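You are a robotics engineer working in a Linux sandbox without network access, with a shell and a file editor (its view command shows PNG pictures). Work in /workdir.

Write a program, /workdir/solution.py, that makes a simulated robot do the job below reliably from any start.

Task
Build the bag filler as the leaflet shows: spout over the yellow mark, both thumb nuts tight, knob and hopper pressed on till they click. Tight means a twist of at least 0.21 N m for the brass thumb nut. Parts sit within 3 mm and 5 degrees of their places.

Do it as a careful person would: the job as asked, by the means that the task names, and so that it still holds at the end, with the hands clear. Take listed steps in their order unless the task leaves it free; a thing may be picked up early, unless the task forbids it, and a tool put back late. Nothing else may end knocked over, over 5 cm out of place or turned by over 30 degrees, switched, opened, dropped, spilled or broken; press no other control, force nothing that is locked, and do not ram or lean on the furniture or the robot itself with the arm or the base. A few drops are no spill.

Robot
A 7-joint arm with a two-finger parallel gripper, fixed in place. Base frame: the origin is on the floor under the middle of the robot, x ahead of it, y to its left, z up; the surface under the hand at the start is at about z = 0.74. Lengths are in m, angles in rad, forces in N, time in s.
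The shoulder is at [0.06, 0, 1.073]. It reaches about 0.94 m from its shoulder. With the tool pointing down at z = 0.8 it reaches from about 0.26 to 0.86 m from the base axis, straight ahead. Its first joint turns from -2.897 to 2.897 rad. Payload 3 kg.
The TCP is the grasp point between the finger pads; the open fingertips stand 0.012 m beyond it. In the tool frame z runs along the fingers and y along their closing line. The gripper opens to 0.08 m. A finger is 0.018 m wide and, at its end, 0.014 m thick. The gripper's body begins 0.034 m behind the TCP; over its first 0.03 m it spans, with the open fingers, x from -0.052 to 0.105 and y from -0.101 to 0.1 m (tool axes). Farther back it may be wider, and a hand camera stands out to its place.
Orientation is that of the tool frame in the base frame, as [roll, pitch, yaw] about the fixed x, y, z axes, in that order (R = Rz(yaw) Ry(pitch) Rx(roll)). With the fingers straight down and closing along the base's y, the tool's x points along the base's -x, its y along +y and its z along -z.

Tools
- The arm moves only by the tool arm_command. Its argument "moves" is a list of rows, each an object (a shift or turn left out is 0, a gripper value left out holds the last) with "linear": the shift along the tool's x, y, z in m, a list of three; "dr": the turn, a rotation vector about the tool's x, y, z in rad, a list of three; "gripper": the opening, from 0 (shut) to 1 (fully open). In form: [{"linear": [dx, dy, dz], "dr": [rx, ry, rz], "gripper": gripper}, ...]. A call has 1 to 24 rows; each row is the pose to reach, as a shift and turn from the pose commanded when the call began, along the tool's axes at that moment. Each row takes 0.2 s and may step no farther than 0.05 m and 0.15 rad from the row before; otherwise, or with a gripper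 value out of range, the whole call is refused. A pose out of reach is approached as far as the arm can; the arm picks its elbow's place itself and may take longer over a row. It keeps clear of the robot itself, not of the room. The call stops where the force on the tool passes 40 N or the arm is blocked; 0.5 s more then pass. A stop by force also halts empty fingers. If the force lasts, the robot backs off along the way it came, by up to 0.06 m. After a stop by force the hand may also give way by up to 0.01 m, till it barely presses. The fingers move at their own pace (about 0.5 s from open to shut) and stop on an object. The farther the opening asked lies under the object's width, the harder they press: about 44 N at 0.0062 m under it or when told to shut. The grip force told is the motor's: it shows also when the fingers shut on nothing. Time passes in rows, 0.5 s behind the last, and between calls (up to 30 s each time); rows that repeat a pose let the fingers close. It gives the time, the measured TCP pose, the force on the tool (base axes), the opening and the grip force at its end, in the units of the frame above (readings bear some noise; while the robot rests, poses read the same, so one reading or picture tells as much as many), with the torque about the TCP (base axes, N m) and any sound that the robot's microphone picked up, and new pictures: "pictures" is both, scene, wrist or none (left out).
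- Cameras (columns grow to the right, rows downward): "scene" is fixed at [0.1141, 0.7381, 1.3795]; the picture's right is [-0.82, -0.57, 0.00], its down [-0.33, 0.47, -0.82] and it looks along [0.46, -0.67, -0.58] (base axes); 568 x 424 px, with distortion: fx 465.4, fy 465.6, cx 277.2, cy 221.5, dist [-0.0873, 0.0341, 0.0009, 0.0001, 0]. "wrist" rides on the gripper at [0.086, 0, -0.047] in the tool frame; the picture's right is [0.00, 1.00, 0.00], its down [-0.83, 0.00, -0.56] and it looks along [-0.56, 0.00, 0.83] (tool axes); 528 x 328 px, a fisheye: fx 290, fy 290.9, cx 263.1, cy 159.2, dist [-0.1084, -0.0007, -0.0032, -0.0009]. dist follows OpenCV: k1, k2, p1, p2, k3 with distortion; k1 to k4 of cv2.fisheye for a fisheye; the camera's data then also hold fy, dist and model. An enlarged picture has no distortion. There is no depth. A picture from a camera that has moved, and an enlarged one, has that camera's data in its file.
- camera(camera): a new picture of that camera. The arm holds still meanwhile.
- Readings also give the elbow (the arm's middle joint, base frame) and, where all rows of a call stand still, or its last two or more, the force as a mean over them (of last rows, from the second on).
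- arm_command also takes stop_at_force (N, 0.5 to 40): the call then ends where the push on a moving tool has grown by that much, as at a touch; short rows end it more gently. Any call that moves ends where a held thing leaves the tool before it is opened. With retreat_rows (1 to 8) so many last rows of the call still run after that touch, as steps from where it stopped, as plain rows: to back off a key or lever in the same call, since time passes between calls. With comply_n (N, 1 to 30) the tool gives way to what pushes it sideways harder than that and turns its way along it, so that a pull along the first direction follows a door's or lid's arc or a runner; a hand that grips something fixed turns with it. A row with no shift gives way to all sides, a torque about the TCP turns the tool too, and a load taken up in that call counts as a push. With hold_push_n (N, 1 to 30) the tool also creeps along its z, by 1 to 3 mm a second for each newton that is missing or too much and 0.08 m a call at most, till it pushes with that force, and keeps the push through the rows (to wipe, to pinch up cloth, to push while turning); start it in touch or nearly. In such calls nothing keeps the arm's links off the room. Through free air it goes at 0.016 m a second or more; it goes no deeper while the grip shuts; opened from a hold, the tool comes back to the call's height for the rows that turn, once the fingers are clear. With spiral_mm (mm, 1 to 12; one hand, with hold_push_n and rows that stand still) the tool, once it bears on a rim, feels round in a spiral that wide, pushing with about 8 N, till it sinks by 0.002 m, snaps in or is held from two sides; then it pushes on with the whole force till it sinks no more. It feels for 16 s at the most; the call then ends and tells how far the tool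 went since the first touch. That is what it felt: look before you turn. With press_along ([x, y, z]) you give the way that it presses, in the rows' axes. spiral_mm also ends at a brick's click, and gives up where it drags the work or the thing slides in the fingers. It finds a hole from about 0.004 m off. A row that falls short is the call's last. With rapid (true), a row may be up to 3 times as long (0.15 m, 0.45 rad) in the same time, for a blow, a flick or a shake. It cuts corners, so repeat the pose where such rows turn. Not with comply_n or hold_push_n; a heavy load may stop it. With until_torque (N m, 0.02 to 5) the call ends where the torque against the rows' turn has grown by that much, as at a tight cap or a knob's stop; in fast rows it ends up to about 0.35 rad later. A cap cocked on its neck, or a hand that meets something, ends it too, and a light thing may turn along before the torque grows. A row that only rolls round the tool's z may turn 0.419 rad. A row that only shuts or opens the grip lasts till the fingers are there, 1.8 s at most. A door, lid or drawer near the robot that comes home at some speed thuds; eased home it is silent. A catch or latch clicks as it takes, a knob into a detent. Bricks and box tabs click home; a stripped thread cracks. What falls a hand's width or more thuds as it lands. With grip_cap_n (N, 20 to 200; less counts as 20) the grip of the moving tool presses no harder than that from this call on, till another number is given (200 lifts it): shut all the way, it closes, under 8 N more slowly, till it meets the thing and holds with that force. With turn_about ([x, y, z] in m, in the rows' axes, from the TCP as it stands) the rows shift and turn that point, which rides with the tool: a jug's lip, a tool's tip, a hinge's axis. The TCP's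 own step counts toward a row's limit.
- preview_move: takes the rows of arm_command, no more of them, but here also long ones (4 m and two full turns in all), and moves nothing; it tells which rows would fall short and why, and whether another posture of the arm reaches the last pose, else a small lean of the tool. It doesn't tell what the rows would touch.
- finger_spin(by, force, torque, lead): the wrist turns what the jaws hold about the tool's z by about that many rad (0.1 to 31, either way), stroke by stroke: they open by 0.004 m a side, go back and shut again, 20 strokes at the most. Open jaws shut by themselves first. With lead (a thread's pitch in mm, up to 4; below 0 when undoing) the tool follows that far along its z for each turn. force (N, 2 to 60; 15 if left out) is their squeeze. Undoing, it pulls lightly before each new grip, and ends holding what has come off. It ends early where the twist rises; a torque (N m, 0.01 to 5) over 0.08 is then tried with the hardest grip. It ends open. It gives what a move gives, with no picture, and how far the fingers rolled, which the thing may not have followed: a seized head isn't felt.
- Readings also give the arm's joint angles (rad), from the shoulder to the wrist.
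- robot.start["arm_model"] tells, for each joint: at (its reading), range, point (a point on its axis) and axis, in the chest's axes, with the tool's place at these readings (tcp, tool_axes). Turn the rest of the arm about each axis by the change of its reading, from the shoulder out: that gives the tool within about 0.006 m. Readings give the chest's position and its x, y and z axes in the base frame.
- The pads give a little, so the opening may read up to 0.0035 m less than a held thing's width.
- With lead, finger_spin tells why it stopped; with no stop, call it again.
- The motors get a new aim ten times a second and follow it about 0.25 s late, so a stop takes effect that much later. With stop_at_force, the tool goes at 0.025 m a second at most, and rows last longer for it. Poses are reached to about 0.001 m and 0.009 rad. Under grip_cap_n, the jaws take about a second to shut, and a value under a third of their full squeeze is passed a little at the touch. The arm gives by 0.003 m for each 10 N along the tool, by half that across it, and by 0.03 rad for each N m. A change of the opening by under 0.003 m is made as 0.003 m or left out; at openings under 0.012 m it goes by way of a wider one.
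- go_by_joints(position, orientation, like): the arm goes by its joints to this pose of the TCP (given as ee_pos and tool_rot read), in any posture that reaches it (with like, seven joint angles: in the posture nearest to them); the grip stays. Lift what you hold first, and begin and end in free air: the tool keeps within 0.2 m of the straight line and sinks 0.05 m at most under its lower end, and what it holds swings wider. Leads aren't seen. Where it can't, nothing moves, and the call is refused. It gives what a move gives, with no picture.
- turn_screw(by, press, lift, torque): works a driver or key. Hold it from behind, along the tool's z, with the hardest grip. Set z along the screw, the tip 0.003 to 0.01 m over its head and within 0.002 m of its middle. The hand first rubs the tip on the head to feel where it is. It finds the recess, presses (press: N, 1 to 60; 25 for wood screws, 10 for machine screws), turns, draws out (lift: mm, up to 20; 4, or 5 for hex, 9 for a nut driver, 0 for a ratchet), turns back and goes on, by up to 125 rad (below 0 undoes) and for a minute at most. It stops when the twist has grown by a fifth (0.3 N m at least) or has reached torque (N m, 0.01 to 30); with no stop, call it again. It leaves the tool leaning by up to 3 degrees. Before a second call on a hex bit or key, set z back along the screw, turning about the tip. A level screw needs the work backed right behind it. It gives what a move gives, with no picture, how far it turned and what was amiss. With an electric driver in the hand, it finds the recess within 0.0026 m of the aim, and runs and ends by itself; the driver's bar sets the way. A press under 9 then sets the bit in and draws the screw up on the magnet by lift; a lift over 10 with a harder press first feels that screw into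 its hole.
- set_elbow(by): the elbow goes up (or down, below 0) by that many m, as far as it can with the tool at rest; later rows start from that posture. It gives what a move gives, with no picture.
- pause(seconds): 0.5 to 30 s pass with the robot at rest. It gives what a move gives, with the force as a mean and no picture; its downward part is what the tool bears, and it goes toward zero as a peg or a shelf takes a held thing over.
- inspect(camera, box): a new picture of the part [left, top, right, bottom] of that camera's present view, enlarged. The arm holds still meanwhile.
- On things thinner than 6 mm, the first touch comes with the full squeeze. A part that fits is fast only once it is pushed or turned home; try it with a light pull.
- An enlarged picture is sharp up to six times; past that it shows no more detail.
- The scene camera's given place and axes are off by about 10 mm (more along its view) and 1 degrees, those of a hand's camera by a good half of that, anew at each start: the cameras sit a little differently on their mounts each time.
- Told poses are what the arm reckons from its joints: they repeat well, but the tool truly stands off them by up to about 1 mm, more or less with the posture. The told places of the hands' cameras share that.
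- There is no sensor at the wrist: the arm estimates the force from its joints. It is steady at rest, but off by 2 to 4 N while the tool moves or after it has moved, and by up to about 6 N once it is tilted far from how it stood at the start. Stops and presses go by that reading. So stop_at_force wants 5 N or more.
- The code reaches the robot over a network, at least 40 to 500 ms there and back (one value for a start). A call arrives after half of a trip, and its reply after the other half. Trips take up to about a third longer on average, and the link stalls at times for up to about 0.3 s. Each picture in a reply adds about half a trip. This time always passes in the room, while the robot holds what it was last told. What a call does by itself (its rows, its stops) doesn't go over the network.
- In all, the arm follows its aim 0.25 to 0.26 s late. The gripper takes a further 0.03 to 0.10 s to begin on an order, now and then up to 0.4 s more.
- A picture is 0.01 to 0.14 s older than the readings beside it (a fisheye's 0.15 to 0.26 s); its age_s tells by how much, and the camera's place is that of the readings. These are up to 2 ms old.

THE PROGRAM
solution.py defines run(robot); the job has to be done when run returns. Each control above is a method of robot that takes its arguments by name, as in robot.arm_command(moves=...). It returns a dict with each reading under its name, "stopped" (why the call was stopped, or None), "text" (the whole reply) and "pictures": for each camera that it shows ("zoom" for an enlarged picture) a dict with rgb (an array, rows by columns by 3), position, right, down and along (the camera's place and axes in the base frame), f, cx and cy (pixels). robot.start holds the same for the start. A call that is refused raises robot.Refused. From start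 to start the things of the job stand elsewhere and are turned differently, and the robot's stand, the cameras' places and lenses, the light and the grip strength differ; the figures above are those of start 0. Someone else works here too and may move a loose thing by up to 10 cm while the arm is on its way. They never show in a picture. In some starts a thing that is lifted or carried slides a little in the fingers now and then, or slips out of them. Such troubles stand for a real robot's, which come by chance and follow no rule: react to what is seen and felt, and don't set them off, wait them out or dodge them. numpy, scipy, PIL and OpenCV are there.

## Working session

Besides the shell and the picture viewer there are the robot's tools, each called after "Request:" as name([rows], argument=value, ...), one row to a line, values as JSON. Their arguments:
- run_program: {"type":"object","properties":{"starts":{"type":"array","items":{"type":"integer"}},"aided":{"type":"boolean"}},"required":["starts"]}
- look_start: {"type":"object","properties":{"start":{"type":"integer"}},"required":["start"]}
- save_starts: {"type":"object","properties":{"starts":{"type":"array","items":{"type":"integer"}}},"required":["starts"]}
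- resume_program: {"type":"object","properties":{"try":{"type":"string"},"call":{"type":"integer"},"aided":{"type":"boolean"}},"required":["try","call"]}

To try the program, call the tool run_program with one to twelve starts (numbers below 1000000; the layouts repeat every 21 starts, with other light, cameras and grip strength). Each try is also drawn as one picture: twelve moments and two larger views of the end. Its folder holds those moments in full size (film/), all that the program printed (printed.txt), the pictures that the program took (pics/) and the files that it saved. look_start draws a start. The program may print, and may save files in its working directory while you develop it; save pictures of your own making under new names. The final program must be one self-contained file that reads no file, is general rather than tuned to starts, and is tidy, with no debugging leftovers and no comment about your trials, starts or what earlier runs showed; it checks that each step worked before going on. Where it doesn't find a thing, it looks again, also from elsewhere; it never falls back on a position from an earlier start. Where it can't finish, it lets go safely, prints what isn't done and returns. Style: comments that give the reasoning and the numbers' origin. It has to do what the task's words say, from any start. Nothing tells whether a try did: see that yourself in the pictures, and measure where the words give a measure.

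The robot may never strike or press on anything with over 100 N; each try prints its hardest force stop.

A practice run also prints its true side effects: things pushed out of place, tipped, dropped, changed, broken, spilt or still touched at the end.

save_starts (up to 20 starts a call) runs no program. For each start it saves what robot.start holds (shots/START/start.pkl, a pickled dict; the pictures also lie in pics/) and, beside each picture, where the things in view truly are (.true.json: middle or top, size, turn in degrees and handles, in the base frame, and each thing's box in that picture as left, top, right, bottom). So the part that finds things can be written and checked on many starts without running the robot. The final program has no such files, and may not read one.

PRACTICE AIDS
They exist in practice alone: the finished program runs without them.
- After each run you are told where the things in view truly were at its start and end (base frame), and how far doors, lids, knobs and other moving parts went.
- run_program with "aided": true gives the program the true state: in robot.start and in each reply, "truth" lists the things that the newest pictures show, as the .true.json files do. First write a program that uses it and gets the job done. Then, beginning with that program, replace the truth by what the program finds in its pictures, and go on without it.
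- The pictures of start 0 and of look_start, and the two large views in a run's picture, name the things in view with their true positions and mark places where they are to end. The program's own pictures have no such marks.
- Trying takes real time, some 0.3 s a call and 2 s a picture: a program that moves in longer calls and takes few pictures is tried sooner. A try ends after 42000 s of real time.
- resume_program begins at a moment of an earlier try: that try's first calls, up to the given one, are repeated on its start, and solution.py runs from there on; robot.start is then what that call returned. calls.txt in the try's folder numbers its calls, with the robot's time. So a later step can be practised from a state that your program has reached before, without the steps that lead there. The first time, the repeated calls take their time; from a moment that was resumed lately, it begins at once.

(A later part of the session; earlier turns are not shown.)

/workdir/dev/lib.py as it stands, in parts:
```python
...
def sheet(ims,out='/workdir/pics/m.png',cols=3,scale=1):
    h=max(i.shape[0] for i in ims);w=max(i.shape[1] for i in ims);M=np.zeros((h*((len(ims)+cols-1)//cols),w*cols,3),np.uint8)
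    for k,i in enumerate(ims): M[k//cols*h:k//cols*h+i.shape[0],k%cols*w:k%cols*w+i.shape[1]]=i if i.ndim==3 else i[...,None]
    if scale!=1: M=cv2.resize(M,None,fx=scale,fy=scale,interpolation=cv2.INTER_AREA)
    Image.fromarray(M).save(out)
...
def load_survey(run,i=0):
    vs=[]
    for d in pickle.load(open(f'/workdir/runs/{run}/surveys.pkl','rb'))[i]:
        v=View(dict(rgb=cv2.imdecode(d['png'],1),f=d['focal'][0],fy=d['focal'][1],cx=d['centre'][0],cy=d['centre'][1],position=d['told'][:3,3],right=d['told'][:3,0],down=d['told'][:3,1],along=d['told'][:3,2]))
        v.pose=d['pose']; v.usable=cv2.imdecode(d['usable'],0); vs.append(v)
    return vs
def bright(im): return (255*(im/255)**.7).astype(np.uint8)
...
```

```bash
cd /workdir && cat src/60_job.py; cat dev/debug.py; cat build.py
```

```text
# ---------------------------------------------------------------------------------------------
# The workplace: what is where, and getting about in it
# ---------------------------------------------------------------------------------------------

CRUISE = TABLE + ROD_TOP + 18 * MM   # nothing hangs lower than this on the way
SURVEY_HEIGHT = 1.08                 # the fingertips pass 70 mm over the leaning leaflets
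SURVEY_BOX = [113, 0, 413, 300]      # 60 degrees across: neighbouring views overlap by half

# Turn from the azimuth, pitch, height over the mark and distance back from it. Turns round the
# tool's axis tell the camera's place, and different heights tell its direction.
CALIBRATION_POSES = [(0, 0.3, 0.28, 0), (0, 0, 0.2, 0.05), (0, -0.2, 0.25, 0.12), (-1.5, 0, 0.2, 0.03),
                     (-1.5, 0, 0.34, 0.03), (1.5, 0, 0.34, 0.03), (1.5, 0, 0.2, 0.03), (3, 0, 0.2, 0), (3, 0, 0.32, 0)]


class Trouble(Exception):
    """Something is not as the plan has it."""


class Workplace:
    def __init__(self, robot):
        self.arm = Arm(robot)
        self.loose = []                   # parts still to be mounted
        self.built = []                   # the base and all that is on it
        self.doubted = []                 # parts that a closer look did not bear out
        self.clutter = np.zeros((0, 3))   # points on everything else
        self.bare = np.zeros((0, 2))      # level places with bare table round them
        self.held = self.grasp = None     # the part in the fingers, and the tool's pose in its frame
        self.held_width = 0.0             # as read when it was gripped
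        self.surveys = 0

    def things(self, *without):
        return [thing for thing in self.loose + self.built if thing not in (*without, self.held)]

    def obstacles(self, near, *without, radius=0.3):
        points = np.vstack([self.clutter] + [thing.points() for thing in self.things(*without)])
        return points[np.linalg.norm(points[:, :2] - near[:2, 3], axis=1) < radius]

    def load_boxes(self):
        """Boxes round the fingers and what they hold."""
        boxes = list(finger_boxes(self.arm.width))
        if self.held:
            points = carry(inv(self.grasp), self.held.shape.cloud)
            points = np.vstack([points, points * [1, -1, 1]])
            boxes.append([points.min(0), points.max(0)])
        return np.array(boxes)

    def room(self, tool):
        points = self.obstacles(tool)
        return min(body_gap(tool, points), gap(tool, self.load_boxes(), points))

    def route(self, target, stretch):
        """Straight up, over everything, and straight down to the target."""
        start = self.arm.aim
        stations = [start, target]
        if apart(start, target) > 0.03 or np.linalg.norm(as_six(inv(start) @ target)[3:]) > 0.15:
            way = swing(start, target, 0)
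            corners = box_corners(np.vstack([self.load_boxes(), BODY_BOXES]))
            height = max(CRUISE - min(carry(tool, corners)[:, 2].min() for tool in way), min(start[2, 3], target[2, 3]))
            while height < 1.15 and any(self.room(drawn_in(lifted(tool, height))) < AMPLE_ROOM for tool in way):
                height += 0.02
            heights = np.linspace(max(height, start[2, 3]), max(height, target[2, 3]), len(way))
            stations[1:1] = [lifted(tool, z) for tool, z in zip(way, heights)]
        path = [tool for a, b in zip(stations, stations[1:]) for tool in line(a, b)]
        # Close to its two ends the way may be as far out as they are.
        ends = [(end[2, 3], posture(end).stretch, end) for end in (start, target)]
        path = [drawn_in(tool, max([stretch] + [far + MM - 0.3 * max(0, tool[2, 3] - z - 0.05) - apart(tool, end)
                                                for z, far, end in ends])) for tool in path]
        return [tool for a, b in zip([start] + path, path) for tool in line(a, b, 0.049)]

    def travel(self, target):
        """Where a row falls short, the rest of the way is taken nearer to the shoulder."""
        for stretch in EASY_STRETCH - np.array([0, 0.02, 0.04]):
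            arrived = self.arm.follow(self.route(target, stretch), rest=2)
            self.feel_for_part()
            if arrived:
                return
            if self.arm.reply["stopped"]:
                break
        raise Trouble("the arm was stopped on its way")

    def feel_for_part(self):
        """Empty jaws shut all the way."""
        if self.held and self.arm.width < 0.4 * self.held_width - 0.2 * MM:
            kind, self.held = self.held.kind, None
            raise Trouble(f"the {kind} slipped out of the fingers")

    # ----- Looking from near by -----

    def occluders(self, thing, tool):
        others = [other for other in self.things(thing) if apart(other.pose, thing.pose) < 0.25]
        if self.held and self.held is not thing:
            others.append(Thing(self.held.kind, tool @ inv(self.grasp)))
        return others

    def viewpoint(self, thing, like):
        """A free pose, much like the given one, that shows as much of the thing's edges as can be."""
        distance = 0.16 + 0.45 * (thing.shape.high - thing.shape.low).max()
        options = []
        # The camera looks 0.6 rad off the tool's axis. Past a held plate it has to look sideways.
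        for twist, pitch, aside, farther in itertools.product(np.arange(-3, 5) * np.pi / 4, (pitch_of(like), -0.3, 0, 0.4),
                                                              (0, -0.7, 0.7), (1, 1.35)):
            sight = unit(np.array([-0.5, aside, 0.87])) * distance * farther + self.arm.mount[:3, 3]
            options.append((0.15 * abs(twist) + 0.5 * abs(pitch - pitch_of(like)) + 0.3 * abs(aside) + 0.3 * (farther - 1),
                            hand_pose(thing.middle(), yaw_of(like) + twist, pitch) @ shift(*-sight)))
        best, least = None, np.inf
        for cost, tool in sorted(options, key=lambda option: option[0]):
            if cost >= least:
                break
            if reachable(tool, EASY_STRETCH) and self.room(tool) > AMPLE_ROOM:
                view = self.arm.view_from(tool)
                seen = len(outline(view, thing.shape, thing.pose, self.occluders(thing, tool))[0])
                cost += 2 * (1 - seen / len(thing.shape.edges((inv(thing.pose) @ view.pose)[:3, 3])[0]))
                if cost < least:
                    best, least = tool, cost
        if best is None:
            raise Trouble(f"there is no view of the {thing.kind}")
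        return best

    def picture_of(self, thing, margin=8 * MM):
        """Takes in the edges that show from here, and a margin round them."""
        arm = self.arm
        edges = outline(arm.view_from(arm.pose), thing.shape, thing.pose, self.occluders(thing, arm.pose))[0]
        points = carry(thing.pose, edges if len(edges) else thing.shape.corners)
        return arm.picture(arm.box_round(np.vstack([points + margin * way for way in (*np.eye(3), *-np.eye(3))])))

    def measure(self, thing, views, across, up=0.0, degrees=0.0):
        """Fits a thing at rest within so many mm and degrees; returns pose and support."""
        if thing.kind not in PLATES + ("base",) and abs(thing.pose[2, 2]) > 0.9:
            degrees = 0
        return fit(views, thing.shape, thing.pose, spans(across, across, up, yaw=degrees),
                   others=self.occluders(thing, self.arm.pose), frame=shift(*thing.middle()))

    def move_base(self, place):
        change = place @ inv(self.built[0].pose)
        for thing in self.built:
            thing.pose = change @ thing.pose

    # ----- Looking round -----

    def ring(self, radius, pitch, first, last):
        angles = np.linspace(first, last, int((last - first) / 0.36) + 2)
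        if azimuth(self.arm.aim[:3, 3]) > angles.mean():
            angles = angles[::-1]
        views = []
        for angle in angles:
            self.travel(drawn_in(around(radius, angle, SURVEY_HEIGHT, pitch)))
            views.append(self.arm.picture(SURVEY_BOX))
        return views

    def calibrate(self, base):
        self.built = [Thing("base", base)]
        mark = Thing("mark", base @ MARK_ON_BASE)
        views = []
        for twist, pitch, height, back in CALIBRATION_POSES:
            yaw = azimuth(mark.pose[:3, 3]) + twist
            self.travel(drawn_in(hand_pose(carry(level(*mark.pose[:3, 3], yaw), [-back, 0, height]), yaw, pitch)))
            views.append(self.picture_of(mark, 25 * MM))
        solution = calibrate(views, base)
        if solution is None:
            self.built = []
            raise Trouble("the yellow mark is not where it seemed to be")
        self.arm.mount_error, self.built[0].pose = solution

    def look_round(self):
        """Finds the base, all parts that aren't on it yet and the clutter; each time from other places.

        The inner ring of views covers the whole table. The outer one looks steeply at its far
        half, beside and behind the base, where small parts stand in front of the leaflet.
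        """
        odd, wider = self.surveys % 2, 0.1 * min(self.surveys, 3)
        self.surveys += 1
        self.arm.fingers(FULL_OPENING)
        views = self.ring(0.42 + 0.06 * odd, 0.25 + 0.1 * odd, -1.3 - wider, 1.5 + wider / 2)
        base = find_base(Survey(views), self.built)
        if not self.built:
            if base is None:
                raise Trouble("the base is not to be seen")
            self.calibrate(base)
            views = [self.arm.view_from(None, view) for view in views]
        elif base is not None and apart(base, self.built[0].pose) > 4 * MM:
            self.move_base(base)
        towards = azimuth(self.built[0].pose[:3, 3])
        views += self.ring(0.7 - 0.05 * odd, 0.2, towards - 1.1 - wider, towards + 0.6 + wider)
        survey = Survey(views)
        points = survey.surfaces()
        boards = survey.leaflets(points)
        self.loose = []
        for kind in filter(GRIPS.get, LOOKS):
            missing = sum(step.kind == kind for step in STEPS[len(self.built) - 1:])
            if missing:
                self.loose += find_parts(survey, kind, missing, self.things(), self.doubted)
        self.clutter, self.bare = clutter_of(points, boards, self.things()), survey.bare
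import pickle as _pk, time as _t
_LOG=[]; DBG=[]; _T0=_t.time(); _N=[0]; _SURV=[]
def _f(x):
    if isinstance(x,(str,bool,np.bool_)): return str(x)
    if np.ndim(x): return '['+' '.join(f'{v:.1f}' for v in np.ravel(x))+']'
    return f'{x:.3g}'
def say(*a): print('  ',*map(_f,a),f'#{len(_LOG)-1}',flush=True)
def extra(r):
    keys=('clock','ee_pos','tool_rot','force:','mean force','ft_torque','width','gripper_force','joint angles','elbow','joints allow','chest','truth')
    return ' | '.join(l for l in r['text'].split('\n') if l and not l.startswith(keys))[:420].replace("the force on the tool changed by as much as was asked; the commanded pose now lies on the row's line, as far along as the tool got",'FORCE')
class _Spy:
    def __init__(s,r): s.r=r; s.start=r.start; s.Refused=r.Refused
    def __getattr__(s,name):
        def call(**k):
            _N[0]+=1; r=getattr(s.r,name)(**k)
            if name not in('inspect','camera'):
                e=extra(r)
                if r.get('stopped') or name!='arm_command' or any(w in e for w in('reach','sound','click','thud','spiral','hear')): print('     >',_N[0],name,e,flush=True)
            return r
        return call
def _pack(v): return dict(png=cv2.imencode('.jpg',v.rgb.astype(np.uint8),[1,97])[1],usable=cv2.imencode('.png',v.usable)[1],focal=v.focal,centre=v.centre,told=v.told,pose=v.pose)
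_fit=fit; _QUIET=[0]
def fit(views,shape,guess,spread,sigma=None,others=(),frame=None):
    r=_fit(views,shape,guess,spread,sigma,others,frame)
    kind=[k for k,v in SHAPES.items() if v is shape][0]
    if not _QUIET[0]:
        _LOG.append(dict(kind=kind,guess=guess,spread=spread,sigma=sigma,frame=frame,others=[(o.kind,o.pose) for o in others],found=r[0],support=r[1],views=[_pack(v) for v in views]))
    return r
_surf=Survey.surfaces
def _s(self): _SURV.append([_pack(v) for v in self.views]); return _surf(self)
Survey.surfaces=_s
_look=Workplace.look_round
def _l(self):
    _QUIET[0]=1
    try: _look(self)
    finally: _QUIET[0]=0
    print('SURVEY',_stamp(self),_f(as_six(self.arm.mount_error)*1e3),' '.join(t.kind[:3]+_f(t.middle()*1e3).replace('.0','') for t in self.things()),flush=True)
Workplace.look_round=_l
def _stamp(j): return f"call {_N[0]} sim {j.arm.reply['clock']:.0f} cpu {_t.process_time():.0f} real {_t.time()-_T0:.0f}"
_STATES={}
_mount=Job.place
def _m(self,step):
    print(step.kind.upper(),_stamp(self),flush=True); a=self.arm
    _STATES[_N[0]]=dict(loose=[(t.kind,t.pose) for t in self.loose],built=[(t.kind,t.pose) for t in self.built],clutter=self.clutter,bare=self.bare,aim=a.aim,mount_error=a.mount_error,told_mount=a.told_mount,surveys=self.surveys,lens=dict(rgb=np.zeros(a.lens.rgb.shape,np.uint8),f=a.lens.focal[0],fy=a.lens.focal[1],cx=a.lens.centre[0],cy=a.lens.centre[1],model='fisheye',dist=a.lens.dist,position=[0,0,0],right=[1,0,0],down=[0,1,0],along=[0,0,1]))
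    return _mount(self,step)
Job.place=_m
_run=run; RESUME=None
def run(robot):
    spy=_Spy(robot)
    if RESUME:
        st=_pk.load(open(f'/workdir/runs/{RESUME[0]}/states.pkl','rb'))[RESUME[1]]; _N[0]=RESUME[1]
        spy.start=dict(robot.start,pictures={'wrist':st['lens']}); init=Workplace.__init__
        def _i(self,r):
            init(self,r); self.loose=[Thing(*t) for t in st['loose']]; self.built=[Thing(*t) for t in st['built']]
            self.clutter,self.bare,self.surveys=st['clutter'],st['bare'],st['surveys']; a=self.arm; a.aim,a.mount_error,a.told_mount=st['aim'],st['mount_error'],st['told_mount']
        Workplace.__init__=_i
    try: _run(spy)
    finally:
        print('END real',round(_t.time()-_T0))
        for n,o in(('fits',_LOG),('states',_STATES),('surveys',_SURV)): _pk.dump(o,open(n+'.pkl','wb'))
"""python3 build.py            -> final, lines marked '# DEV' dropped
   python3 build.py extras...  -> dev build"""
import glob,sys
files=sorted(glob.glob('/workdir/src/*.py'))
def source(dev): return '\n'.join(''.join(l for l in open(f) if dev or not l.rstrip().endswith('# DEV')).rstrip('\n')+'\n' for f in files)
if __name__=='__main__':
    s=source(len(sys.argv)>1)
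    for extra in sys.argv[1:]: s+='\n\n'+open(extra).read()
    open('/workdir/solution.py','w').write(s); compile(s,'solution.py','exec')
```

```bash
cd /workdir && cat src/70_mount.py
```

```text
# ---------------------------------------------------------------------------------------------
# The job
# ---------------------------------------------------------------------------------------------

TIGHT = 0.4      # N m: the 0.21 asked for, plus the 0.19 by which the reading wanders
ATTEMPTS = 5     # for each step


class Job(Workplace):
    def __init__(self, robot):
        super().__init__(robot)
        self.first_sight = self.first_support = None   # of the held part, right after the grip
        self.unfastened = False                        # the last part has yet to be screwed or pressed
        self.least_room = LEAST_ROOM                   # for a pick: more after a touch, less as a last resort

    # ----- Picking and setting down -----

    def see_in_hand(self, expected, may_have_moved):
        """The part's pose in the tool's frame. The pads centre it, but it can slide and tip.

        A round part's tilt is hard to see, so a change has to fit clearly better than none.
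        """
        part, tool = self.held, self.arm.pose
        part.pose = tool @ expected
        views = [self.picture_of(part, 12 * MM)]
        twist = 0.7 * (part.kind in PLATES)
        found, support = fit(views, part.shape, part.pose, spans(1.5, 1, 1.5, yaw=twist),
                             spans(0.5, 0.5, 0.5, pitch=0.2, yaw=twist), frame=tool)
        if may_have_moved:
            for reach in (6, 16):
                other, rival = fit(views, part.shape, part.pose, spans(reach, 1, reach, pitch=reach, yaw=twist), frame=tool)
                if rival > support + 0.12:
                    found, support = other, rival
        return inv(tool) @ found, support

    def follow_slide(self):
        """Corrects the grasp by what the part has moved since it was gripped; True if it has.

        Comparing with the first sight cancels the fit's bias along the line of sight.
        """
        seen, support = self.see_in_hand(self.first_sight, True)
        change = inv(self.first_sight) @ seen
        corners = self.held.shape.corners
        moved = np.linalg.norm(carry(change, corners) - corners, axis=1).max() > 1.2 * MM
        say("slide", as_six(seen @ inv(self.first_sight)) * 1e3, support, moved)  # DEV
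        if support < 0.55 * self.first_support:
            raise Trouble(f"the {self.held.kind} is no longer as it was gripped")
        if moved:
            self.grasp, self.first_sight = inv(change) @ self.grasp, seen
        return moved

    def pick(self, part, pick):
        arm = self.arm
        reach = pick.grasp @ shift(y=pick.aside)
        part.pose = pick.tool @ inv(reach)
        arm.fingers(pick.opening)
        self.travel(lifted(pick.tool, part.points()[:, 2].max() + 35 * MM - pick.tool[2, 3]))
        found, support = self.measure(part, [self.picture_of(part, 10 * MM)], 6, degrees=4)
        say("hover", (found - part.pose)[:3, 3] * 1e3, support, part.points()[:, 2].min())  # DEV
        if support < 0.5:
            self.doubted.append(part)
            raise Trouble(f"the {part.kind} is not where it was seen")
        part.pose = found
        tool = part.pose @ reach
        if arm.probe(lifted(tool, 15 * MM), 12 * MM):
            arm.settle(lifted(tool, 15 * MM))
            arm.probe(tool, 4 * MM)
        if np.linalg.norm((arm.pose - tool)[:3, 3]) > 2.5 * MM:
            self.least_room += LEAST_ROOM
            raise Trouble(f"the fingers did not get round the {part.kind}")
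        arm.fingers(0, grip_cap_n=30 if part.kind == "hopper" else 200)   # its wall is thin plastic
        say("grip", arm.width * 1e3, arm.reply["gripper_force"], arm.reply["force"], as_six(inv(tool) @ arm.pose) * 1e3)  # DEV
        if abs(arm.width - pick.width + MM) > 3.5 * MM or arm.width < 0.5 * MM:
            arm.fingers(pick.opening)
            self.doubted.append(part)
            raise Trouble(f"what the fingers felt was not the {part.kind}")
        # Where the hand stands off its aim, the part lies that much off, unless the pads centre it.
        self.grasp = pick.grasp @ nudge(as_six(inv(tool) @ arm.pose) * [1, 0, 1, 0, 1, 0])
        self.held, self.held_width = part, arm.width
        self.first_sight, self.first_support = self.see_in_hand(inv(self.grasp), False)
        say("first", as_six(self.first_sight @ self.grasp) * 1e3, self.first_support)  # DEV
        arm.move(lifted(tool, 30 * MM), 10 * MM)   # slowly off a peg (22 mm high) that it may stand on
        self.feel_for_part()

    def let_go(self, place):
        self.arm.fingers(self.held_width + PLAY + 3 * MM)
        self.held.pose, self.held = place, None
        self.arm.move(lifted(self.arm.aim, 30 * MM), 15 * MM)

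    def free_places(self, part, lying):
        """Poses on the bare table within easy reach; roomy and near ones first."""
        taken, bare = cKDTree(self.obstacles(part.pose, part, radius=2.0)[:, :2]), cKDTree(self.bare)
        places = []
        for radius, angle in itertools.product(np.arange(0.36, 0.66, 0.04), np.arange(-1.5, 1.5, 0.1)):
            for twist in (0, np.pi / 2) if part.kind in PLATES else (0,):
                place = level(*around(radius, angle, 0)[:3, 3], angle + twist) @ rests(part.kind, lying)[0]
                ground = carry(place, part.shape.cloud[::7])[:, :2]
                free = taken.query(ground)[0].min()
                if free > 25 * MM and bare.query(ground)[0].max() < 15 * MM:
                    places.append((apart(place, part.pose) - 6 * min(free, 0.11) + abs(radius - 0.5), place))
        return [place for _, place in sorted(places, key=lambda pair: pair[0])]

    def set_down(self, tool):
        place = tool @ inv(self.grasp)
        self.travel(lifted(tool, 30 * MM))
        self.follow_slide()
        self.travel(lifted(place, 15 * MM) @ self.grasp)
        self.arm.probe(lifted(place, -MM) @ self.grasp, 2 * MM)
        self.feel_for_part()
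        self.let_go(place)

    def clear_top(self, part):
        """Takes the loose things that stand on a part off it."""
        for thing in self.loose:
            if thing is not part and part.shape.holds(carry(inv(part.pose), thing.middle() * [1, 1, 0]
                                                            + [0, 0, thing.points()[:, 2].min() - 5 * MM])):
                if not self.put_aside(thing):
                    raise Trouble(f"the {thing.kind} stands on the {part.kind}")

    def put_aside(self, part, suits=lambda moved: True):
        """Takes the part to a free place that suits, upright if that can be done; False if there is no way."""
        self.clear_top(part)
        for lying in (False, True) if abs(part.pose[2, 2]) < 0.5 else (False,):
            for place in self.free_places(part, lying)[:12:4]:
                plan = plan_move(part, place, self.obstacles(part.pose, part), self.obstacles(place, part),
                                 self.least_room, askew=part.kind != "long sleeve" and part.pose[2, 2] > 0.5)
                if not plan:
                    break
                if suits(Thing(part.kind, place)):
                    say("aside", part.kind, place[:3, 3] * 1e3, np.degrees([pitch_of(plan.pick.tool), plan.pick.tool[2, 1], pitch_of(plan.place)]), plan.cost)  # DEV
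                    self.pick(part, plan.pick)
                    self.set_down(plan.place)
                    return True
        return False

    def make_room(self, part):
        """Puts aside a neighbour that keeps the hand from the part; False if that is no help."""
        def free_without(*others):
            obstacles = self.obstacles(part.pose, part, *others)
            return any(best_pick(part, grasp, width, obstacles, self.least_room)
                       for _, width, grasp in grasps(part.kind, False))

        near = cKDTree(part.points())
        distance = {thing: near.query(thing.points())[0].min() for thing in self.loose if thing is not part}
        neighbours = sorted((thing for thing in distance if distance[thing] < 0.11), key=distance.get)
        if not free_without(*neighbours):
            return False
        return any(map(self.put_aside, [thing for thing in neighbours if free_without(thing)] or neighbours))

    def fetch(self, step, goal):
        """Takes up a part for the step. Where no one grasp will do, it is first stood elsewhere."""
        def plan_for(thing):
            return plan_move(thing, goal, self.obstacles(thing.pose, part), self.obstacles(goal, part),
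                             self.least_room, step.most_drop)

        parts = [thing for thing in self.loose if thing.kind == step.kind]
        if not parts:
            raise Trouble(f"no {step.kind} is to be seen")
        # The highest first: that one stands on something, and may be in the other's way.
        part = max(parts, key=lambda thing: round(thing.middle()[2] / 0.003) - apart(thing.pose, goal))
        self.clear_top(part)
        for _ in range(5):
            plan = plan_for(part)
            if plan:
                say("plan", plan.cost, np.degrees([pitch_of(plan.pick.tool), pitch_of(plan.place)]), plan.drop * 1e3, posture(plan.pick.tool).stretch * 1e3, plan.pick.grasp[:3, 3] * 1e3, plan.pick.aside * 1e3)  # DEV
                self.pick(part, plan.pick)
                return plan
            if not (self.put_aside(part, plan_for) or self.make_room(part)):
                break
        self.doubted.append(part)
        self.least_room = MM
        raise Trouble(f"there is no way to grip the {part.kind}")

    # ----- Mounting -----

    def find_host(self, host, like):
        """One view errs by about 1 mm, so a small difference is only taken in part."""
        self.travel(self.viewpoint(host, like))
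        found, support = self.measure(host, [self.picture_of(host)], 6, degrees=3)
        change = inv(host.pose) @ found
        say("host", as_six(change) * 1e3, support)  # DEV
        if support < 0.42:
            raise Trouble(f"the {host.kind} is not where it was")
        if np.abs(carry(change, host.shape.corners) - host.shape.corners).max() < 3 * MM:
            found = host.pose @ nudge(0.4 * as_six(change))
        if host is self.built[0]:
            self.move_base(found)
        host.pose = found

    def lower(self, seated, step, drop):
        """Lowers the held part from over its entry; True once it is past that."""
        arm = self.arm
        end = drop or -2 * MM
        inside = max(step.entry - 4 * MM, drop + 1.5 * MM)

        def height():
            return arm.pose[2, 3] - seated[2, 3]

        if not arm.probe(lifted(seated, step.entry + 4 * MM), 5 * MM):
            return False
        arm.settle(lifted(seated, step.entry + 4 * MM))
        if not arm.probe(lifted(seated, max(step.entry - 7 * MM, end)), 1.5 * MM) and height() > inside:
            self.feel_for_part()
            arm.spiral()
            say("spiral", (arm.pose - seated)[:3, 3] * 1e3)  # DEV
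        # From here on the host leads: going on from where it has pushed the hand eases the side load.
        for _ in range(3):
            if not drop + 1.5 * MM < height() <= inside:
                break
            arm.move(lifted(arm.pose, end - height()), 4 * MM, rest=1, stop_at_force=GUARD)
        self.feel_for_part()
        say("down", (arm.pose - seated)[:3, 3] * 1e3, arm.reply["force"])  # DEV
        return height() <= inside

    def set_on(self, step, host, plan):
        seat = inv(host.pose) @ plan.place @ inv(plan.pick.grasp)
        for _ in range(3):
            self.find_host(host, plan.place)
            for _ in range(4):
                self.travel(lifted(host.pose @ seat, step.entry + 20 * MM) @ self.grasp)
                if not self.follow_slide():
                    break
            if self.lower(host.pose @ seat @ self.grasp, step, plan.drop):
                return self.let_go(host.pose @ step.seat)
            self.arm.move(lifted(self.arm.aim, 20 * MM), 10 * MM)
        raise Trouble(f"the {step.kind} does not go on")

    def sits(self, part, entry):
        """Looks whether the part is at its seat; a slanting sight shows its height.

        If not, a second view from the side tells where it has caught.
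        """
        views = []
        for twist in (0, 1.5):
            self.travel(self.viewpoint(part, hand_pose((0, 0, 0), yaw_of(self.arm.aim) + twist, -0.3)))
            views.append(self.picture_of(part, 8 * MM + twist * entry / 2))
            found, support = self.measure(part, views[-1:], 3, degrees=2)
            say("check", as_six(inv(part.pose) @ found) * 1e3, support)  # DEV
            if support > SOME_SUPPORT and apart(found, part.pose) < 2.8 * MM:
                return True
        found, support = fit(views, part.shape, lifted(part.pose, entry / 2), spans(10, 10, entry / 2 / MM + 4, 8, 8, 3),
                             others=self.occluders(part, self.arm.pose))
        say("caught", as_six(inv(part.pose) @ found) * 1e3, support)  # DEV
        if support < 0.45:
            raise Trouble(f"the {part.kind} is not on its seat")
        seat, part.pose = part.pose, found
        return np.linalg.norm((found - seat)[:3, 3]) < 3 * MM and found[2, 2] > np.cos(0.07)

    def host_of(self, step):
        return next(thing for thing in self.built if thing.kind == step.host)

    def place(self, step):
        host = self.host_of(step)
        for _ in range(3):
            plan = self.fetch(step, host.pose @ step.seat)
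            part, self.arm.clicked = self.held, False
            self.set_on(step, host, plan)
            if self.sits(part, step.entry):
                self.loose.remove(part)
                self.built.append(part)
                self.unfastened = step.sink > 0
                return
        raise Trouble(f"the {step.kind} keeps catching")

    # ----- Fastening -----

    def screw_down(self, nut, sink):
        """Runs the nut down in long strokes of the wrist, then tightens it.

        The least grip slips round a seated nut before the twist can do harm, so it serves for the
        quick strokes. The tightening is slow, at the full grip, and has to be felt twice running.
        """
        arm = self.arm
        middle = carry(nut.pose, [0, 0, 20 * MM - sink])   # the pads span the wheel all the way down
        half_stroke, opening = LAST_JOINT[1] - 0.4, GRIPS["nut"][0].width * MM + 2 * PLAY
        start = hand_pose(middle, azimuth(middle) - LAST_JOINT[0])
        arm.fingers(opening)
        self.travel(lifted(start, 25 * MM))
        arm.settle(lifted(start, 25 * MM))
        if not arm.probe(start, 5 * MM):
            raise Trouble("the fingers did not get round the nut")

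        def turn_back(to):
            arm.roll(to - yaw_of(inv(start) @ arm.aim), 0.41, opening)

        def holds_against(twist):
            turn_back(0)
            arm.fingers(0, grip_cap_n=200)
            return not arm.roll(0.9, 0.04, until_torque=twist) and "torque" in arm.reply["stopped"]

        needed = sink / THREAD_PITCH * np.pi / half_stroke
        tight = False
        for stroke in range(1, int(2 * needed)):
            turn_back(-half_stroke)
            free = arm.roll(2 * half_stroke, 0.41, 0, grip_cap_n=20, until_torque=0.3)
            say("stroke", stroke, (arm.pose - start)[:3, 3] * 1e3, arm.width * 1e3, arm.reply["force"], arm.reply["ft_torque"][2])  # DEV
            if arm.width < 25 * MM:
                break
            if stroke > needed - (0 if free else 2):
                # A weak grip may slip before the reading has grown by the whole margin.
                twist = TIGHT if stroke < needed + 4 else 0.3
                tight = holds_against(twist) and holds_against(twist)
                if tight:
                    break
        arm.fingers(opening)
        arm.move(lifted(arm.aim, 30 * MM), 15 * MM)
        if not tight:
            raise Trouble("the nut does not get tight")

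    def press_home(self, part):
        """Presses with the fingertips, shut on the knob and spread on the hopper's rim, till it clicks."""
        arm = self.arm
        opening = 73 * MM if part.kind == "hopper" else 0.0
        touch = carry(part.pose, [0, 0, part.shape.height + 12 * MM])
        obstacles = self.obstacles(part.pose, part)
        tool = min(filter(reachable, (hand_pose(touch, yaw_of(arm.aim) + twist) for twist in np.arange(8) * np.pi / 4)),
                   key=lambda tool: strain(tool, opening, obstacles)[0], default=None)
        if tool is None:
            raise Trouble(f"the {part.kind} is out of reach")
        arm.fingers(opening, grip_cap_n=20)
        self.travel(lifted(tool, 15 * MM))
        arm.settle(lifted(tool, 15 * MM))
        arm.probe(tool, 3 * MM)
        # The arm gives like a spring of 2 to 3 N per mm, so each stage adds some 10 N, up to 45 N.
        for depth in np.arange(6, 23, 4) * MM:
            if arm.clicked or not arm.move(lifted(tool, -depth), 1.5 * MM, rest=1):
                break
            say("press", (arm.pose - tool)[:3, 3] * 1e3, arm.reply["force"])  # DEV
        arm.move(lifted(tool, 20 * MM), 8 * MM)
        if not arm.clicked:
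            raise Trouble(f"the {part.kind} did not click")

    def fasten(self, step):
        part = self.built[-1]
        part.pose = self.host_of(step).pose @ step.seat
        if part.kind == "nut":
            self.screw_down(part, step.sink)
        elif not self.arm.clicked:
            self.press_home(part)
        part.pose = lifted(part.pose, -step.sink)
        if part.kind == "nut" and not self.sits(part, step.sink):
            raise Trouble("the nut has stuck before its seat")
        self.unfastened = False

    # ----- The whole -----

    def free_hand(self):
        """Stands what is held on the table, and leaves the hand open in free air."""
        if self.held:
            part, pick = self.held, Pick(0, self.arm.aim, self.grasp, self.held_width, 0, 0)
            self.arm.move(lifted(self.arm.aim, 20 * MM), 10 * MM)
            for place in self.free_places(part, False)[:8] + self.free_places(part, True)[:8]:
                plan = best_place(part.kind, pick, place, self.obstacles(place), 0)
                if plan:
                    self.travel(lifted(plan.place, 40 * MM))
                    self.arm.probe(lifted(plan.place, -MM), 3 * MM)
                    self.let_go(place)
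                    break
        self.travel(drawn_in(lifted(self.arm.aim, max(0, SURVEY_HEIGHT - self.arm.aim[2, 3]))))

    def steps_left(self):
        return STEPS[max(len(self.built) - 1 - self.unfastened, 0):]

    def build(self):
        """After any trouble the whole workplace is looked over anew."""
        troubles = 0
        while self.steps_left() and troubles < ATTEMPTS:
            step = self.steps_left()[0]
            try:
                if troubles or not self.surveys:
                    self.free_hand()
                    self.look_round()
                if not self.unfastened:
                    self.place(step)
                if self.unfastened:
                    self.fasten(step)
                troubles, self.least_room = 0, LEAST_ROOM
            except (Trouble, self.arm.robot.Refused) as trouble:
                print(f"Trouble with the {step.kind}: {trouble}.")
                troubles += 1


def run(robot):
    job = Job(robot)
    job.build()
    try:
        job.free_hand()
    except (Trouble, robot.Refused) as trouble:
        print(f"The hand could not be put out of the way: {trouble}.")
    left = [step.kind for step in job.steps_left()]
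    print(f"Not done: {', '.join(left)}." if left else "The bag filler is built.")
```

```bash
cd /workdir && cat dev/lib.py dev/t_mock.py; ls dev runs; nproc; free -g
```

```text
import sys,pickle,json,glob,time
sys.path.insert(0,'/workdir')
import build
DBG=[]
for _f in build.files: exec(compile(open(_f).read(),_f,'exec'))
from PIL import Image
np.set_printoptions(linewidth=200,suppress=True,precision=4)
STARTS=[0,3,4,5,8,10,12,13,14,15,17,18]
NAMES={'brass thumb nut':'nut','filler base':'base','green hopper lid':'lid','green portion slide':'slide','grey top plate':'top plate','hopper':'hopper','long sleeve':'long sleeve','short sleeve':'short sleeve','red slide knob':'knob','steel spout':'spout','white slide bed':'bed'}
def thing_pose(t):
    k=NAMES[t['name']]; T=level(*t['centre'][:2],t['foot_top_z'][0],np.radians(t['yaw']))
    if k=='slide': T=T@shift(0,0.017,0)
    return T
def truth(s):
    th={}
    for c in('scene','wrist'):
        for t in json.load(open(f'/workdir/shots/{s}/pics/000_{c}.true.json'))['things']: th[(t['name'],tuple(t['centre']))]=t
    return [(NAMES[t['name']],thing_pose(t),t['tilt']) for t in th.values() if t['name'] in NAMES]
def data(s): return pickle.load(open(f'/workdir/runs/007_start{s}/log.pkl','rb'))
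def loadpic(f):
    d=json.load(open(f.replace('.png','.json'))); d['rgb']=np.array(Image.open(f).convert('RGB')); return d
def draw(view,shape,place,others=(),im=None,col=(0,255,255)):
    if im is None: im=(255*(view.rgb/255)**.7).astype(np.uint8).copy(); im[view.usable==0]=im[view.usable==0]//2+[60,0,0]
    p,n=outline(view,shape,place,others)
    if len(p):
        for u in view.project(carry(place,p)): cv2.circle(im,(int(u[0]*16),int(u[1]*16)),12,col,-1,cv2.LINE_AA,4)
    return im
def sheet(ims,out='/workdir/pics/m.png',cols=3,scale=1):
    h=max(i.shape[0] for i in ims);w=max(i.shape[1] for i in ims);M=np.zeros((h*((len(ims)+cols-1)//cols),w*cols,3),np.uint8)
    for k,i in enumerate(ims): M[k//cols*h:k//cols*h+i.shape[0],k%cols*w:k%cols*w+i.shape[1]]=i if i.ndim==3 else i[...,None]
    if scale!=1: M=cv2.resize(M,None,fx=scale,fy=scale,interpolation=cv2.INTER_AREA)
    Image.fromarray(M).save(out)
def true_things(s):
    out=[]
    for k,P,t in truth(s):
        if t>45: P=lifted(P,.01)@turn(y=np.pi/2)@shift(z=-.0135)
        out.append(Thing(k,P))
    return out
def topmap(things,cloud=None,sc=600):
    im=np.full((int(.95*sc),int(.95*sc),3),255,np.uint8); b=[t for t in things if t.kind=='base'][0]; a=azimuth(b.pose[:3,3])-.15
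    F=turn(z=-a)@shift(-.06); px=lambda p:(np.c_[.45-carry(F,p)[:,1],.98-carry(F,p)[:,0]]*sc).astype(int)
    for r in(.5,.6,.7,.8,.9): cv2.circle(im,(int(.45*sc),int(.98*sc)),int(r*sc),(220,220,220))
    if cloud is not None:
        cloud=cloud[np.argsort(cloud[:,2])]
        for u,c in zip(px(cloud),cv2.applyColorMap(np.clip((cloud[:,2:]-.74)*1000,0,255).astype(np.uint8),cv2.COLORMAP_TURBO)[:,0,::-1]): cv2.circle(im,tuple(u),1,c.tolist(),-1)
    for t in things:
        for u in px(t.points()): cv2.circle(im,tuple(u),0,(90,90,90))
        cv2.putText(im,t.kind[:3],tuple(px(t.middle()[None])[0]+[6,-6]),0,.4,(255,0,0))
    return im
def load_fits(run):
    L=pickle.load(open(f'/workdir/runs/{run}/fits.pkl','rb'))
    for e in L:
        vs=[]
        for d in e['views']:
            v=View(dict(rgb=cv2.imdecode(d['png'],1),f=d['focal'][0],fy=d['focal'][1],cx=d['centre'][0],cy=d['centre'][1],position=d['told'][:3,3],right=d['told'][:3,0],down=d['told'][:3,1],along=d['told'][:3,2]))
            v.pose=d['pose']; v.usable=cv2.imdecode(d['usable'],0); vs.append(v)
        e['views']=vs; e['others']=[Thing(*o) for o in e['others']]
    return L
def show_fits(run,idx=None,cols=6,size=330,guess=False):
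    L=load_fits(run); ims=[]
    for i in (range(len(L)) if idx is None else idx):
        e=L[i]; v=e['views'][-1]; im=draw(v,SHAPES[e['kind']],e['found'],e['others'])
        if guess: draw(v,SHAPES[e['kind']],e['guess'],e['others'],im,(255,0,0))
        k=size/max(im.shape); im=cv2.resize(im,None,fx=k,fy=k,interpolation=cv2.INTER_AREA); cv2.putText(im,f"{i} {e['support']:.2f}",(3,14),0,.5,(255,255,0),1); ims.append(im)
    sheet(ims,cols=cols)
class _A(Arm):
    def __init__(s,st,m):
        s.clicked=False; s.note(st); s.lens=View(st['pictures']['wrist']); s.told_mount=inv(s.pose)@s.lens.told; s.mount_error=m
def survey_views(s):
    m,b=pickle.load(open('/workdir/dev/cal.pkl','rb'))[s]; a=_A(pickle.load(open(f'/workdir/shots/{s}/start.pkl','rb')),m); vs=[]
    for l in data(s)['log']:
        if l['tag']=='cal': continue
        v=View(l['zoom']); v.pose=v.told@m; vs.append(a.view_from(None,v))
    return vs,b
def load_survey(run,i=0):
    vs=[]
    for d in pickle.load(open(f'/workdir/runs/{run}/surveys.pkl','rb'))[i]:
        v=View(dict(rgb=cv2.imdecode(d['png'],1),f=d['focal'][0],fy=d['focal'][1],cx=d['centre'][0],cy=d['centre'][1],position=d['told'][:3,3],right=d['told'][:3,0],down=d['told'][:3,1],along=d['told'][:3,2]))
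        v.pose=d['pose']; v.usable=cv2.imdecode(d['usable'],0); vs.append(v)
    return vs
def bright(im): return (255*(im/255)**.7).astype(np.uint8)
def pick_fits(runs,pred):
    return [(r,i,e) for r in runs for i,e in enumerate(load_fits(r)) if pred(r,i,e)]
def show(entries,cols=6,size=280,refit=None,raw=False):
    ims=[]
    for r,i,e in entries:
        v=e['views'][-1]; found,sup=refit(e) if refit else (e['found'],e['support'])
        v=v.cropped(carry(found,SHAPES[e['kind']].grown(.012))); k=size/max(v.size)
        import copy as _c
        w=_c.copy(v); w.rgb=cv2.resize(v.rgb,None,fx=k,fy=k,interpolation=cv2.INTER_AREA if k<1 else cv2.INTER_CUBIC); w.usable=cv2.resize(v.usable,w.rgb.shape[1::-1]); w.size=np.array(w.rgb.shape[1::-1]); w.focal=v.focal*k; w.centre=(v.centre+.5)*k-.5
        im=bright(w.rgb) if raw else draw(w,SHAPES[e['kind']],found,e['others'])
        cv2.putText(im,f"{r[-2:]} #{i} {sup:.2f}",(3,14),0,.5,(255,255,0),1); ims.append(im)
    sheet(ims,cols=cols)
B14=[f'014_start{s}' for s in (22,23,24,25,26,27,28,31,33,35,37,39)]
exec(open("/workdir/dev/lib.py").read())
import os,resource
VERB=os.environ.get('V')
def say(*a):
    if a[0]=='plan': OUT.append(f"{JOB.steps_left()[0].kind[:3]}{a[2][0]+.01:.0f}/{a[2][1]+.01:.0f}"+(f"d{a[3]:.0f}" if a[3] else '')+(f"(c{a[1]:.1f} {np.round(a[5])} a{a[6]:.0f})" if a[1]>2.9 or a[6] else ''))
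    if a[0]=='aside': OUT.append(f"ASIDE-{a[1][:3]}{np.round(a[3])}")
CUR=[None,0]; OUT=[]
class R:
    Refused=ZeroDivisionError
    def __init__(s,st): s.start=st; s.T=pose(st['ee_pos'],Rotation.from_euler('xyz',st['tool_rot']).as_matrix()); s.w=.08; s.n=0; s.t=0; s.worst=(1,None); s.far=0
    def arm_command(s,moves,**k):
        assert 1<=len(moves)<=24,len(moves); T0=s.T; s.n+=1; s.t+=.2*len(moves)+.8
        for m in moves:
            T=T0@nudge(np.r_[m.get('linear',[0,0,0]),m.get('dr',[0,0,0])]); d=as_six(inv(s.T)@T)
            assert np.linalg.norm(d[:3])<=.05 and (np.linalg.norm(d[3:])<=.15 or (np.linalg.norm(d[3:5])<1e-6 and abs(d[5])<.419)),d
            s.T=T; p=posture(T); s.far=max(s.far,p.stretch); assert abs(p.joint7-LAST_JOINT[0])<LAST_JOINT[1]-.1,p.joint7
            if 'gripper' in m: s.w=max(m['gripper']*.08,CUR[1]-MM if m['gripper']==0 else 0)
            g=body_gap(T,JOB.obstacles(T))
            if g<s.worst[0]: s.worst=(round(g,4),CUR[0])
        stop='torque' if k.get('until_torque',0)>=.4 else None
        return dict(ee_pos=s.T[:3,3],tool_rot=Rotation.from_matrix(s.T[:3,:3]).as_euler('xyz'),width=s.w,stopped=stop,text='heard: snap' if s.w<.027 and len(moves)==4 or s.w>.07 else '',force=[0,0,0],ft_torque=[0,0,0],gripper_force=44,clock=s.t)
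def fit(views,shape,guess,*a,**k): return guess,.9
_real_pic=Arm.picture
for s in map(int,sys.argv[1:]):
    w=pickle.load(open(f'/workdir/dev/w{s}.pkl','rb')); T=[Thing(*t) for t in w['things']]; cl,bare=w['clutter'],w['bare']
    if sum(t.kind=='long sleeve' for t in T)<2 or s==12: T=[t for t in T if t.kind!='long sleeve']+[t for t in true_things(s) if t.kind=='long sleeve']
    def look(self): self.surveys+=1; self.built=self.built or [t for t in T if t.kind=='base']; self.loose=[t for t in T if t not in self.built]; self.clutter,self.bare=cl,bare
    Workplace.look_round=look; Arm.picture=lambda s,b:None
    if 'pk' not in globals(): pk=Job.pick; pl=Job.place
    def pick(self,part,plan): CUR[:]=part.kind,plan.width; pk(self,part,plan)
    def place(self,step): CUR[0]=step.kind; pl(self,step)
    Job.pick=pick; Job.place=place; OUT.clear(); t0=time.time()
    r=R(pickle.load(open(f'/workdir/shots/{s}/start.pkl','rb'))); JOB=Job(r); JOB.build()
    print(s,' '.join(OUT),'| left',len(JOB.steps_left()),'calls',r.n,'sim',round(r.t),'gap',r.worst[0],r.worst[1],'far',round(r.far,3),'cpu',round(time.time()-t0),'MB',resource.getrusage(0).ru_maxrss//1024,flush=True)
dev:
a.txt
b.txt
cal.pkl
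cal0.py
cal1.py
cal2.py
closeups.pkl
debug.py
id_0.pkl
id_12.pkl
lib.py
m0.npy
meas.py
meas2.py
src_b1
t3.py
t_cal.py
t_cal2.py
t_cal3.py
t_cal4.py
t_col.py
t_dbg.py
t_hand.py
t_id.py
t_id2.py
t_mock.py
t_plan.py
t_post.py
t_prof.py
t_reach.py
t_shapes.py
t_surv.py
t_world.py
t_x.py
t_x2.py
t_y.py
v0.py
w0.pkl
w10.pkl
w12.pkl
w13.pkl
w14.pkl
w15.pkl
w17.pkl
w18.pkl
w3.pkl
w4.pkl
w5.pkl
w8.pkl
world0.pkl
world10.pkl
world12.pkl
world13.pkl
world14.pkl
world15.pkl
world17.pkl
world18.pkl
world3.pkl
world4.pkl
world5.pkl
world8.pkl
x_aided.py
x_hand.py
x_nut.py

runs:
002_start0
003_start0
004_start0
005_start0
006_start0
007_start0
007_start10
007_start12
007_start13
007_start14
007_start15
007_start17
007_start18
007_start3
007_start4
007_start5
007_start8
008_start0
009_start0
010_start0
011_start0
012_start0
014_start22
014_start23
014_start24
014_start25
014_start26
014_start27
014_start28
014_start31
014_start33
014_start35
014_start37
014_start39
2
               total        used        free      shared  buff/cache   available
Mem:               3           0           3           0           0           3
Swap:              0           0           0
```

```bash
cd /workdir && cut -c1-330 runs/014_start35/printed.txt | head -40; echo ------; cut -c1-330 runs/014_start37/printed.txt | head -30
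```

```text
SURVEY call 54 sim 88 cpu 59 real 473 [8.6 0.7 -15.6 5.7 0.6 6.8] top[207.7 757.1 745] sli[441.6 308.1 756] hop[763.3 474.2 779] lid[661.2 254.9 756] spo[765.5 658.6 760.5] nut[349.6 418.9 748] nut[1021.1 -110.5 756] kno[986.8 -70.7 753.4] lon[445.6 735.7 795.5] lon[585.6 622.5 795.5] sho[658.7 518.9 753.5] sho[175.5 755.1 763.5
LONG SLEEVE call 54 sim 88 cpu 59 real 473
Trouble with the long sleeve: there is no way to grip the long sleeve.
SURVEY call 91 sim 172 cpu 122 real 704 [8.6 0.7 -15.6 5.7 0.6 6.8] top[207.7 756.8 745] sli[441.8 308.9 756] hop[763.3 473.7 779] lid[661.5 254.9 756] spo[959.3 351.5 760.5] nut[349.1 419.7 748] nut[1018.1 -112 756] kno[515.3 564 755.9] lon[585.6 622.4 795.5] lon[1042.8 445.3 750] sho[659.3 518.7 753.5] sho[175.9 755 763.5] bas
LONG SLEEVE call 91 sim 172 cpu 122 real 704
Trouble with the long sleeve: there is no way to grip the long sleeve.
SURVEY call 128 sim 257 cpu 179 real 929 [8.6 0.7 -15.6 5.7 0.6 6.8] bed[330.1 765.5 748] top[207.9 757.8 745] sli[441.8 308.2 756] hop[763.4 473.7 779] lid[661.8 254.8 756] spo[641.8 834.9 768.5] nut[349.6 419 748] nut[1028.6 -112.5 748] kno[1074.9 -154.4 755.9] lon[604.3 683.9 750] lon[533.7 754.5 750] sho[659.4 519 753.5] sho
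LONG SLEEVE call 128 sim 257 cpu 179 real 929
Trouble with the long sleeve: there is no way to grip the long sleeve.
SURVEY call 169 sim 344 cpu 221 real 1133 [8.6 0.7 -15.6 5.7 0.6 6.8] bed[329.5 764.3 748] top[207.8 757 745] sli[441.7 308.9 756] hop[763.8 474.1 779] lid[661.4 254.6 756] spo[755.4 641.8 768.5] nut[349 419.6 748] nut[413.5 666.4 748] kno[515.4 564.3 755.9] lon[675.8 612.8 750] lon[1042.7 444.5 750] sho[659.4 518.9 753.5] sho[1
LONG SLEEVE call 169 sim 344 cpu 221 real 1133
Trouble with the long sleeve: there is no way to grip the long sleeve.
SURVEY call 210 sim 431 cpu 259 real 1362 [8.6 0.7 -15.6 5.7 0.6 6.8] top[208 757.3 745] sli[441.6 307.9 756] hop[763.1 474.1 779] lid[661.3 254.8 756] spo[706 589 760.5] nut[349.5 418.8 748] nut[1029.8 -112.3 748] kno[981.6 -68.5 753.4] lon[1043.3 445.8 750] lon[578.6 703.8 758] sho[658.8 519 753.5] sho[176 755.3 763.5] bas[397
LONG SLEEVE call 210 sim 431 cpu 259 real 1362
Trouble with the long sleeve: there is no way to grip the long sleeve.
Not done: long sleeve, long sleeve, bed, spout, short sleeve, short sleeve, slide, top plate, nut, nut, knob, hopper, lid.
END real 1464
------
SURVEY call 53 sim 93 cpu 52 real 414 [2.4 -0.7 20.8 10.5 2.5 2.3] bed[252.2 752 748] top[196.7 827.1 745] sli[394.5 421.7 756] hop[586 470.9 779] lid[437.1 267.5 756] spo[495.9 525.3 759.8] nut[431 613 748] nut[272 674.5 748] kno[339.3 710.8 755.9] lon[534.9 622.4 795.5] lon[411.5 756.7 787.5] sho[481.4 593.5 753.5] sho[508.1 3
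LONG SLEEVE call 53 sim 93 cpu 52 real 414
   plan 3.23 [0.0 -0.0] 36 695 [0.0 0.0 93.0] 0 #-1
   hover [0.5 0.3 -0.0] 0.798 0.748 #0
   grip 18.1 42.1 [0.8 -0.1 1.8] [0.1 0.5 -0.3 -0.4 -0.0 2.0] #0
   first [0.2 0.3 0.3 -0.0 -0.8 -0.0] 0.986 #1
   host [0.0 0.2 -0.0 -0.0 -0.0 -1.4] 0.835 #2
   slide [0.1 -0.3 -0.3 0.0 0.4 -0.0] 0.955 False #5
   down [0.1 0.6 36.2] [1.0 -0.6 0.8] #5
   check [0.1 0.1 -0.0 -0.0 -0.0 -0.0] 0.691 #6
LONG SLEEVE call 79 sim 168 cpu 61 real 650
   plan 3.96 [-10.0 -10.0] 35.9 714 [-0.0 -0.0 93.0] 0 #6
   hover [-1.0 -3.2 -0.0] 0.476 0.74 #7
Trouble with the long sleeve: the long sleeve is not where it was seen.
SURVEY call 119 sim 238 cpu 111 real 853 [2.4 -0.7 20.8 10.5 2.5 2.3] bed[252.1 752 748] top[196.8 827.7 745] sli[395 422.4 756] hop[586.1 471 779] lid[437.3 267.6 756] spo[495.5 525.2 759.8] nut[430.9 613.2 748] nut[271.9 674.5 748] kno[338.7 710.6 755.9] lon[967.8 448.1 750] sho[508.3 376.6 753.5] sho[481.2 593.5 753.5] bas[23
LONG SLEEVE call 119 sim 238 cpu 111 real 853
Trouble with the long sleeve: there is no way to grip the long sleeve.
     > 147 arm_command out of reach, approached as far as the arm can: row 3 (row 3: joint 1 at its end (1 is at the shoulder); short by 0.029 m and 0.035 rad)
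     > 148 arm_command out of reach, approached as far as the arm can: row 4 (row 4: joint 1 at its end (1 is at the shoulder); short by 0.012 m and 0.017 rad)
     > 149 arm_command out of reach, approached as far as the arm can: row 3 (row 3: joint 1 at its end (1 is at the shoulder); short by 0.024 m and 0.035 rad)
Trouble with the long sleeve: the arm was stopped on its way.
     > 152 arm_command out of reach, approached as far as the arm can: row 2 (row 2: joint 1 at its end (1 is at the shoulder); short by 0.021 m and 0.035 rad)
     > 153 arm_command out of reach, approached as far as the arm can: row 2 (row 2: joint 1 at its end (1 is at the shoulder); short by 0.034 m and 0.052 rad)
     > 154 arm_command out of reach, approached as far as the arm can: row 2 (row 2: joint 1 at its end (1 is at the shoulder); short by 0.019 m and 0.035 rad)
Trouble with the long sleeve: the arm was stopped on its way.
     > 157 arm_command out of reach, approached as far as the arm can: row 2 (row 2: joint 1 at its end (1 is at the shoulder); short by 0.019 m and 0.035 rad)
     > 158 arm_command out of reach, approached as far as the arm can: row 2 (row 2: joint 1 at its end (1 is at the shoulder); short by 0.029 m and 0.052 rad)
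     > 159 arm_command out of reach, approached as far as the arm can: row 2 (row 2: joint 1 at its end (1 is at the shoulder); short by 0.019 m and 0.035 rad)
Trouble with the long sleeve: the arm was stopped on its way.
Not done: long sleeve, bed, spout, short sleeve, short sleeve, slide, top plate, nut, nut, knob, hopper, lid.
```

```bash
cd /workdir && cat > dev/t_s.py <<'E'
exec(open("/workdir/dev/lib.py").read())
run,i=sys.argv[1],int(sys.argv[2])
vs=load_survey(run,i)
sheet([bright(v.rgb) for v in vs],cols=6,scale=.55)
print(len(vs))
E
python3 dev/t_s.py 014_start35 0
```

```text
15
```

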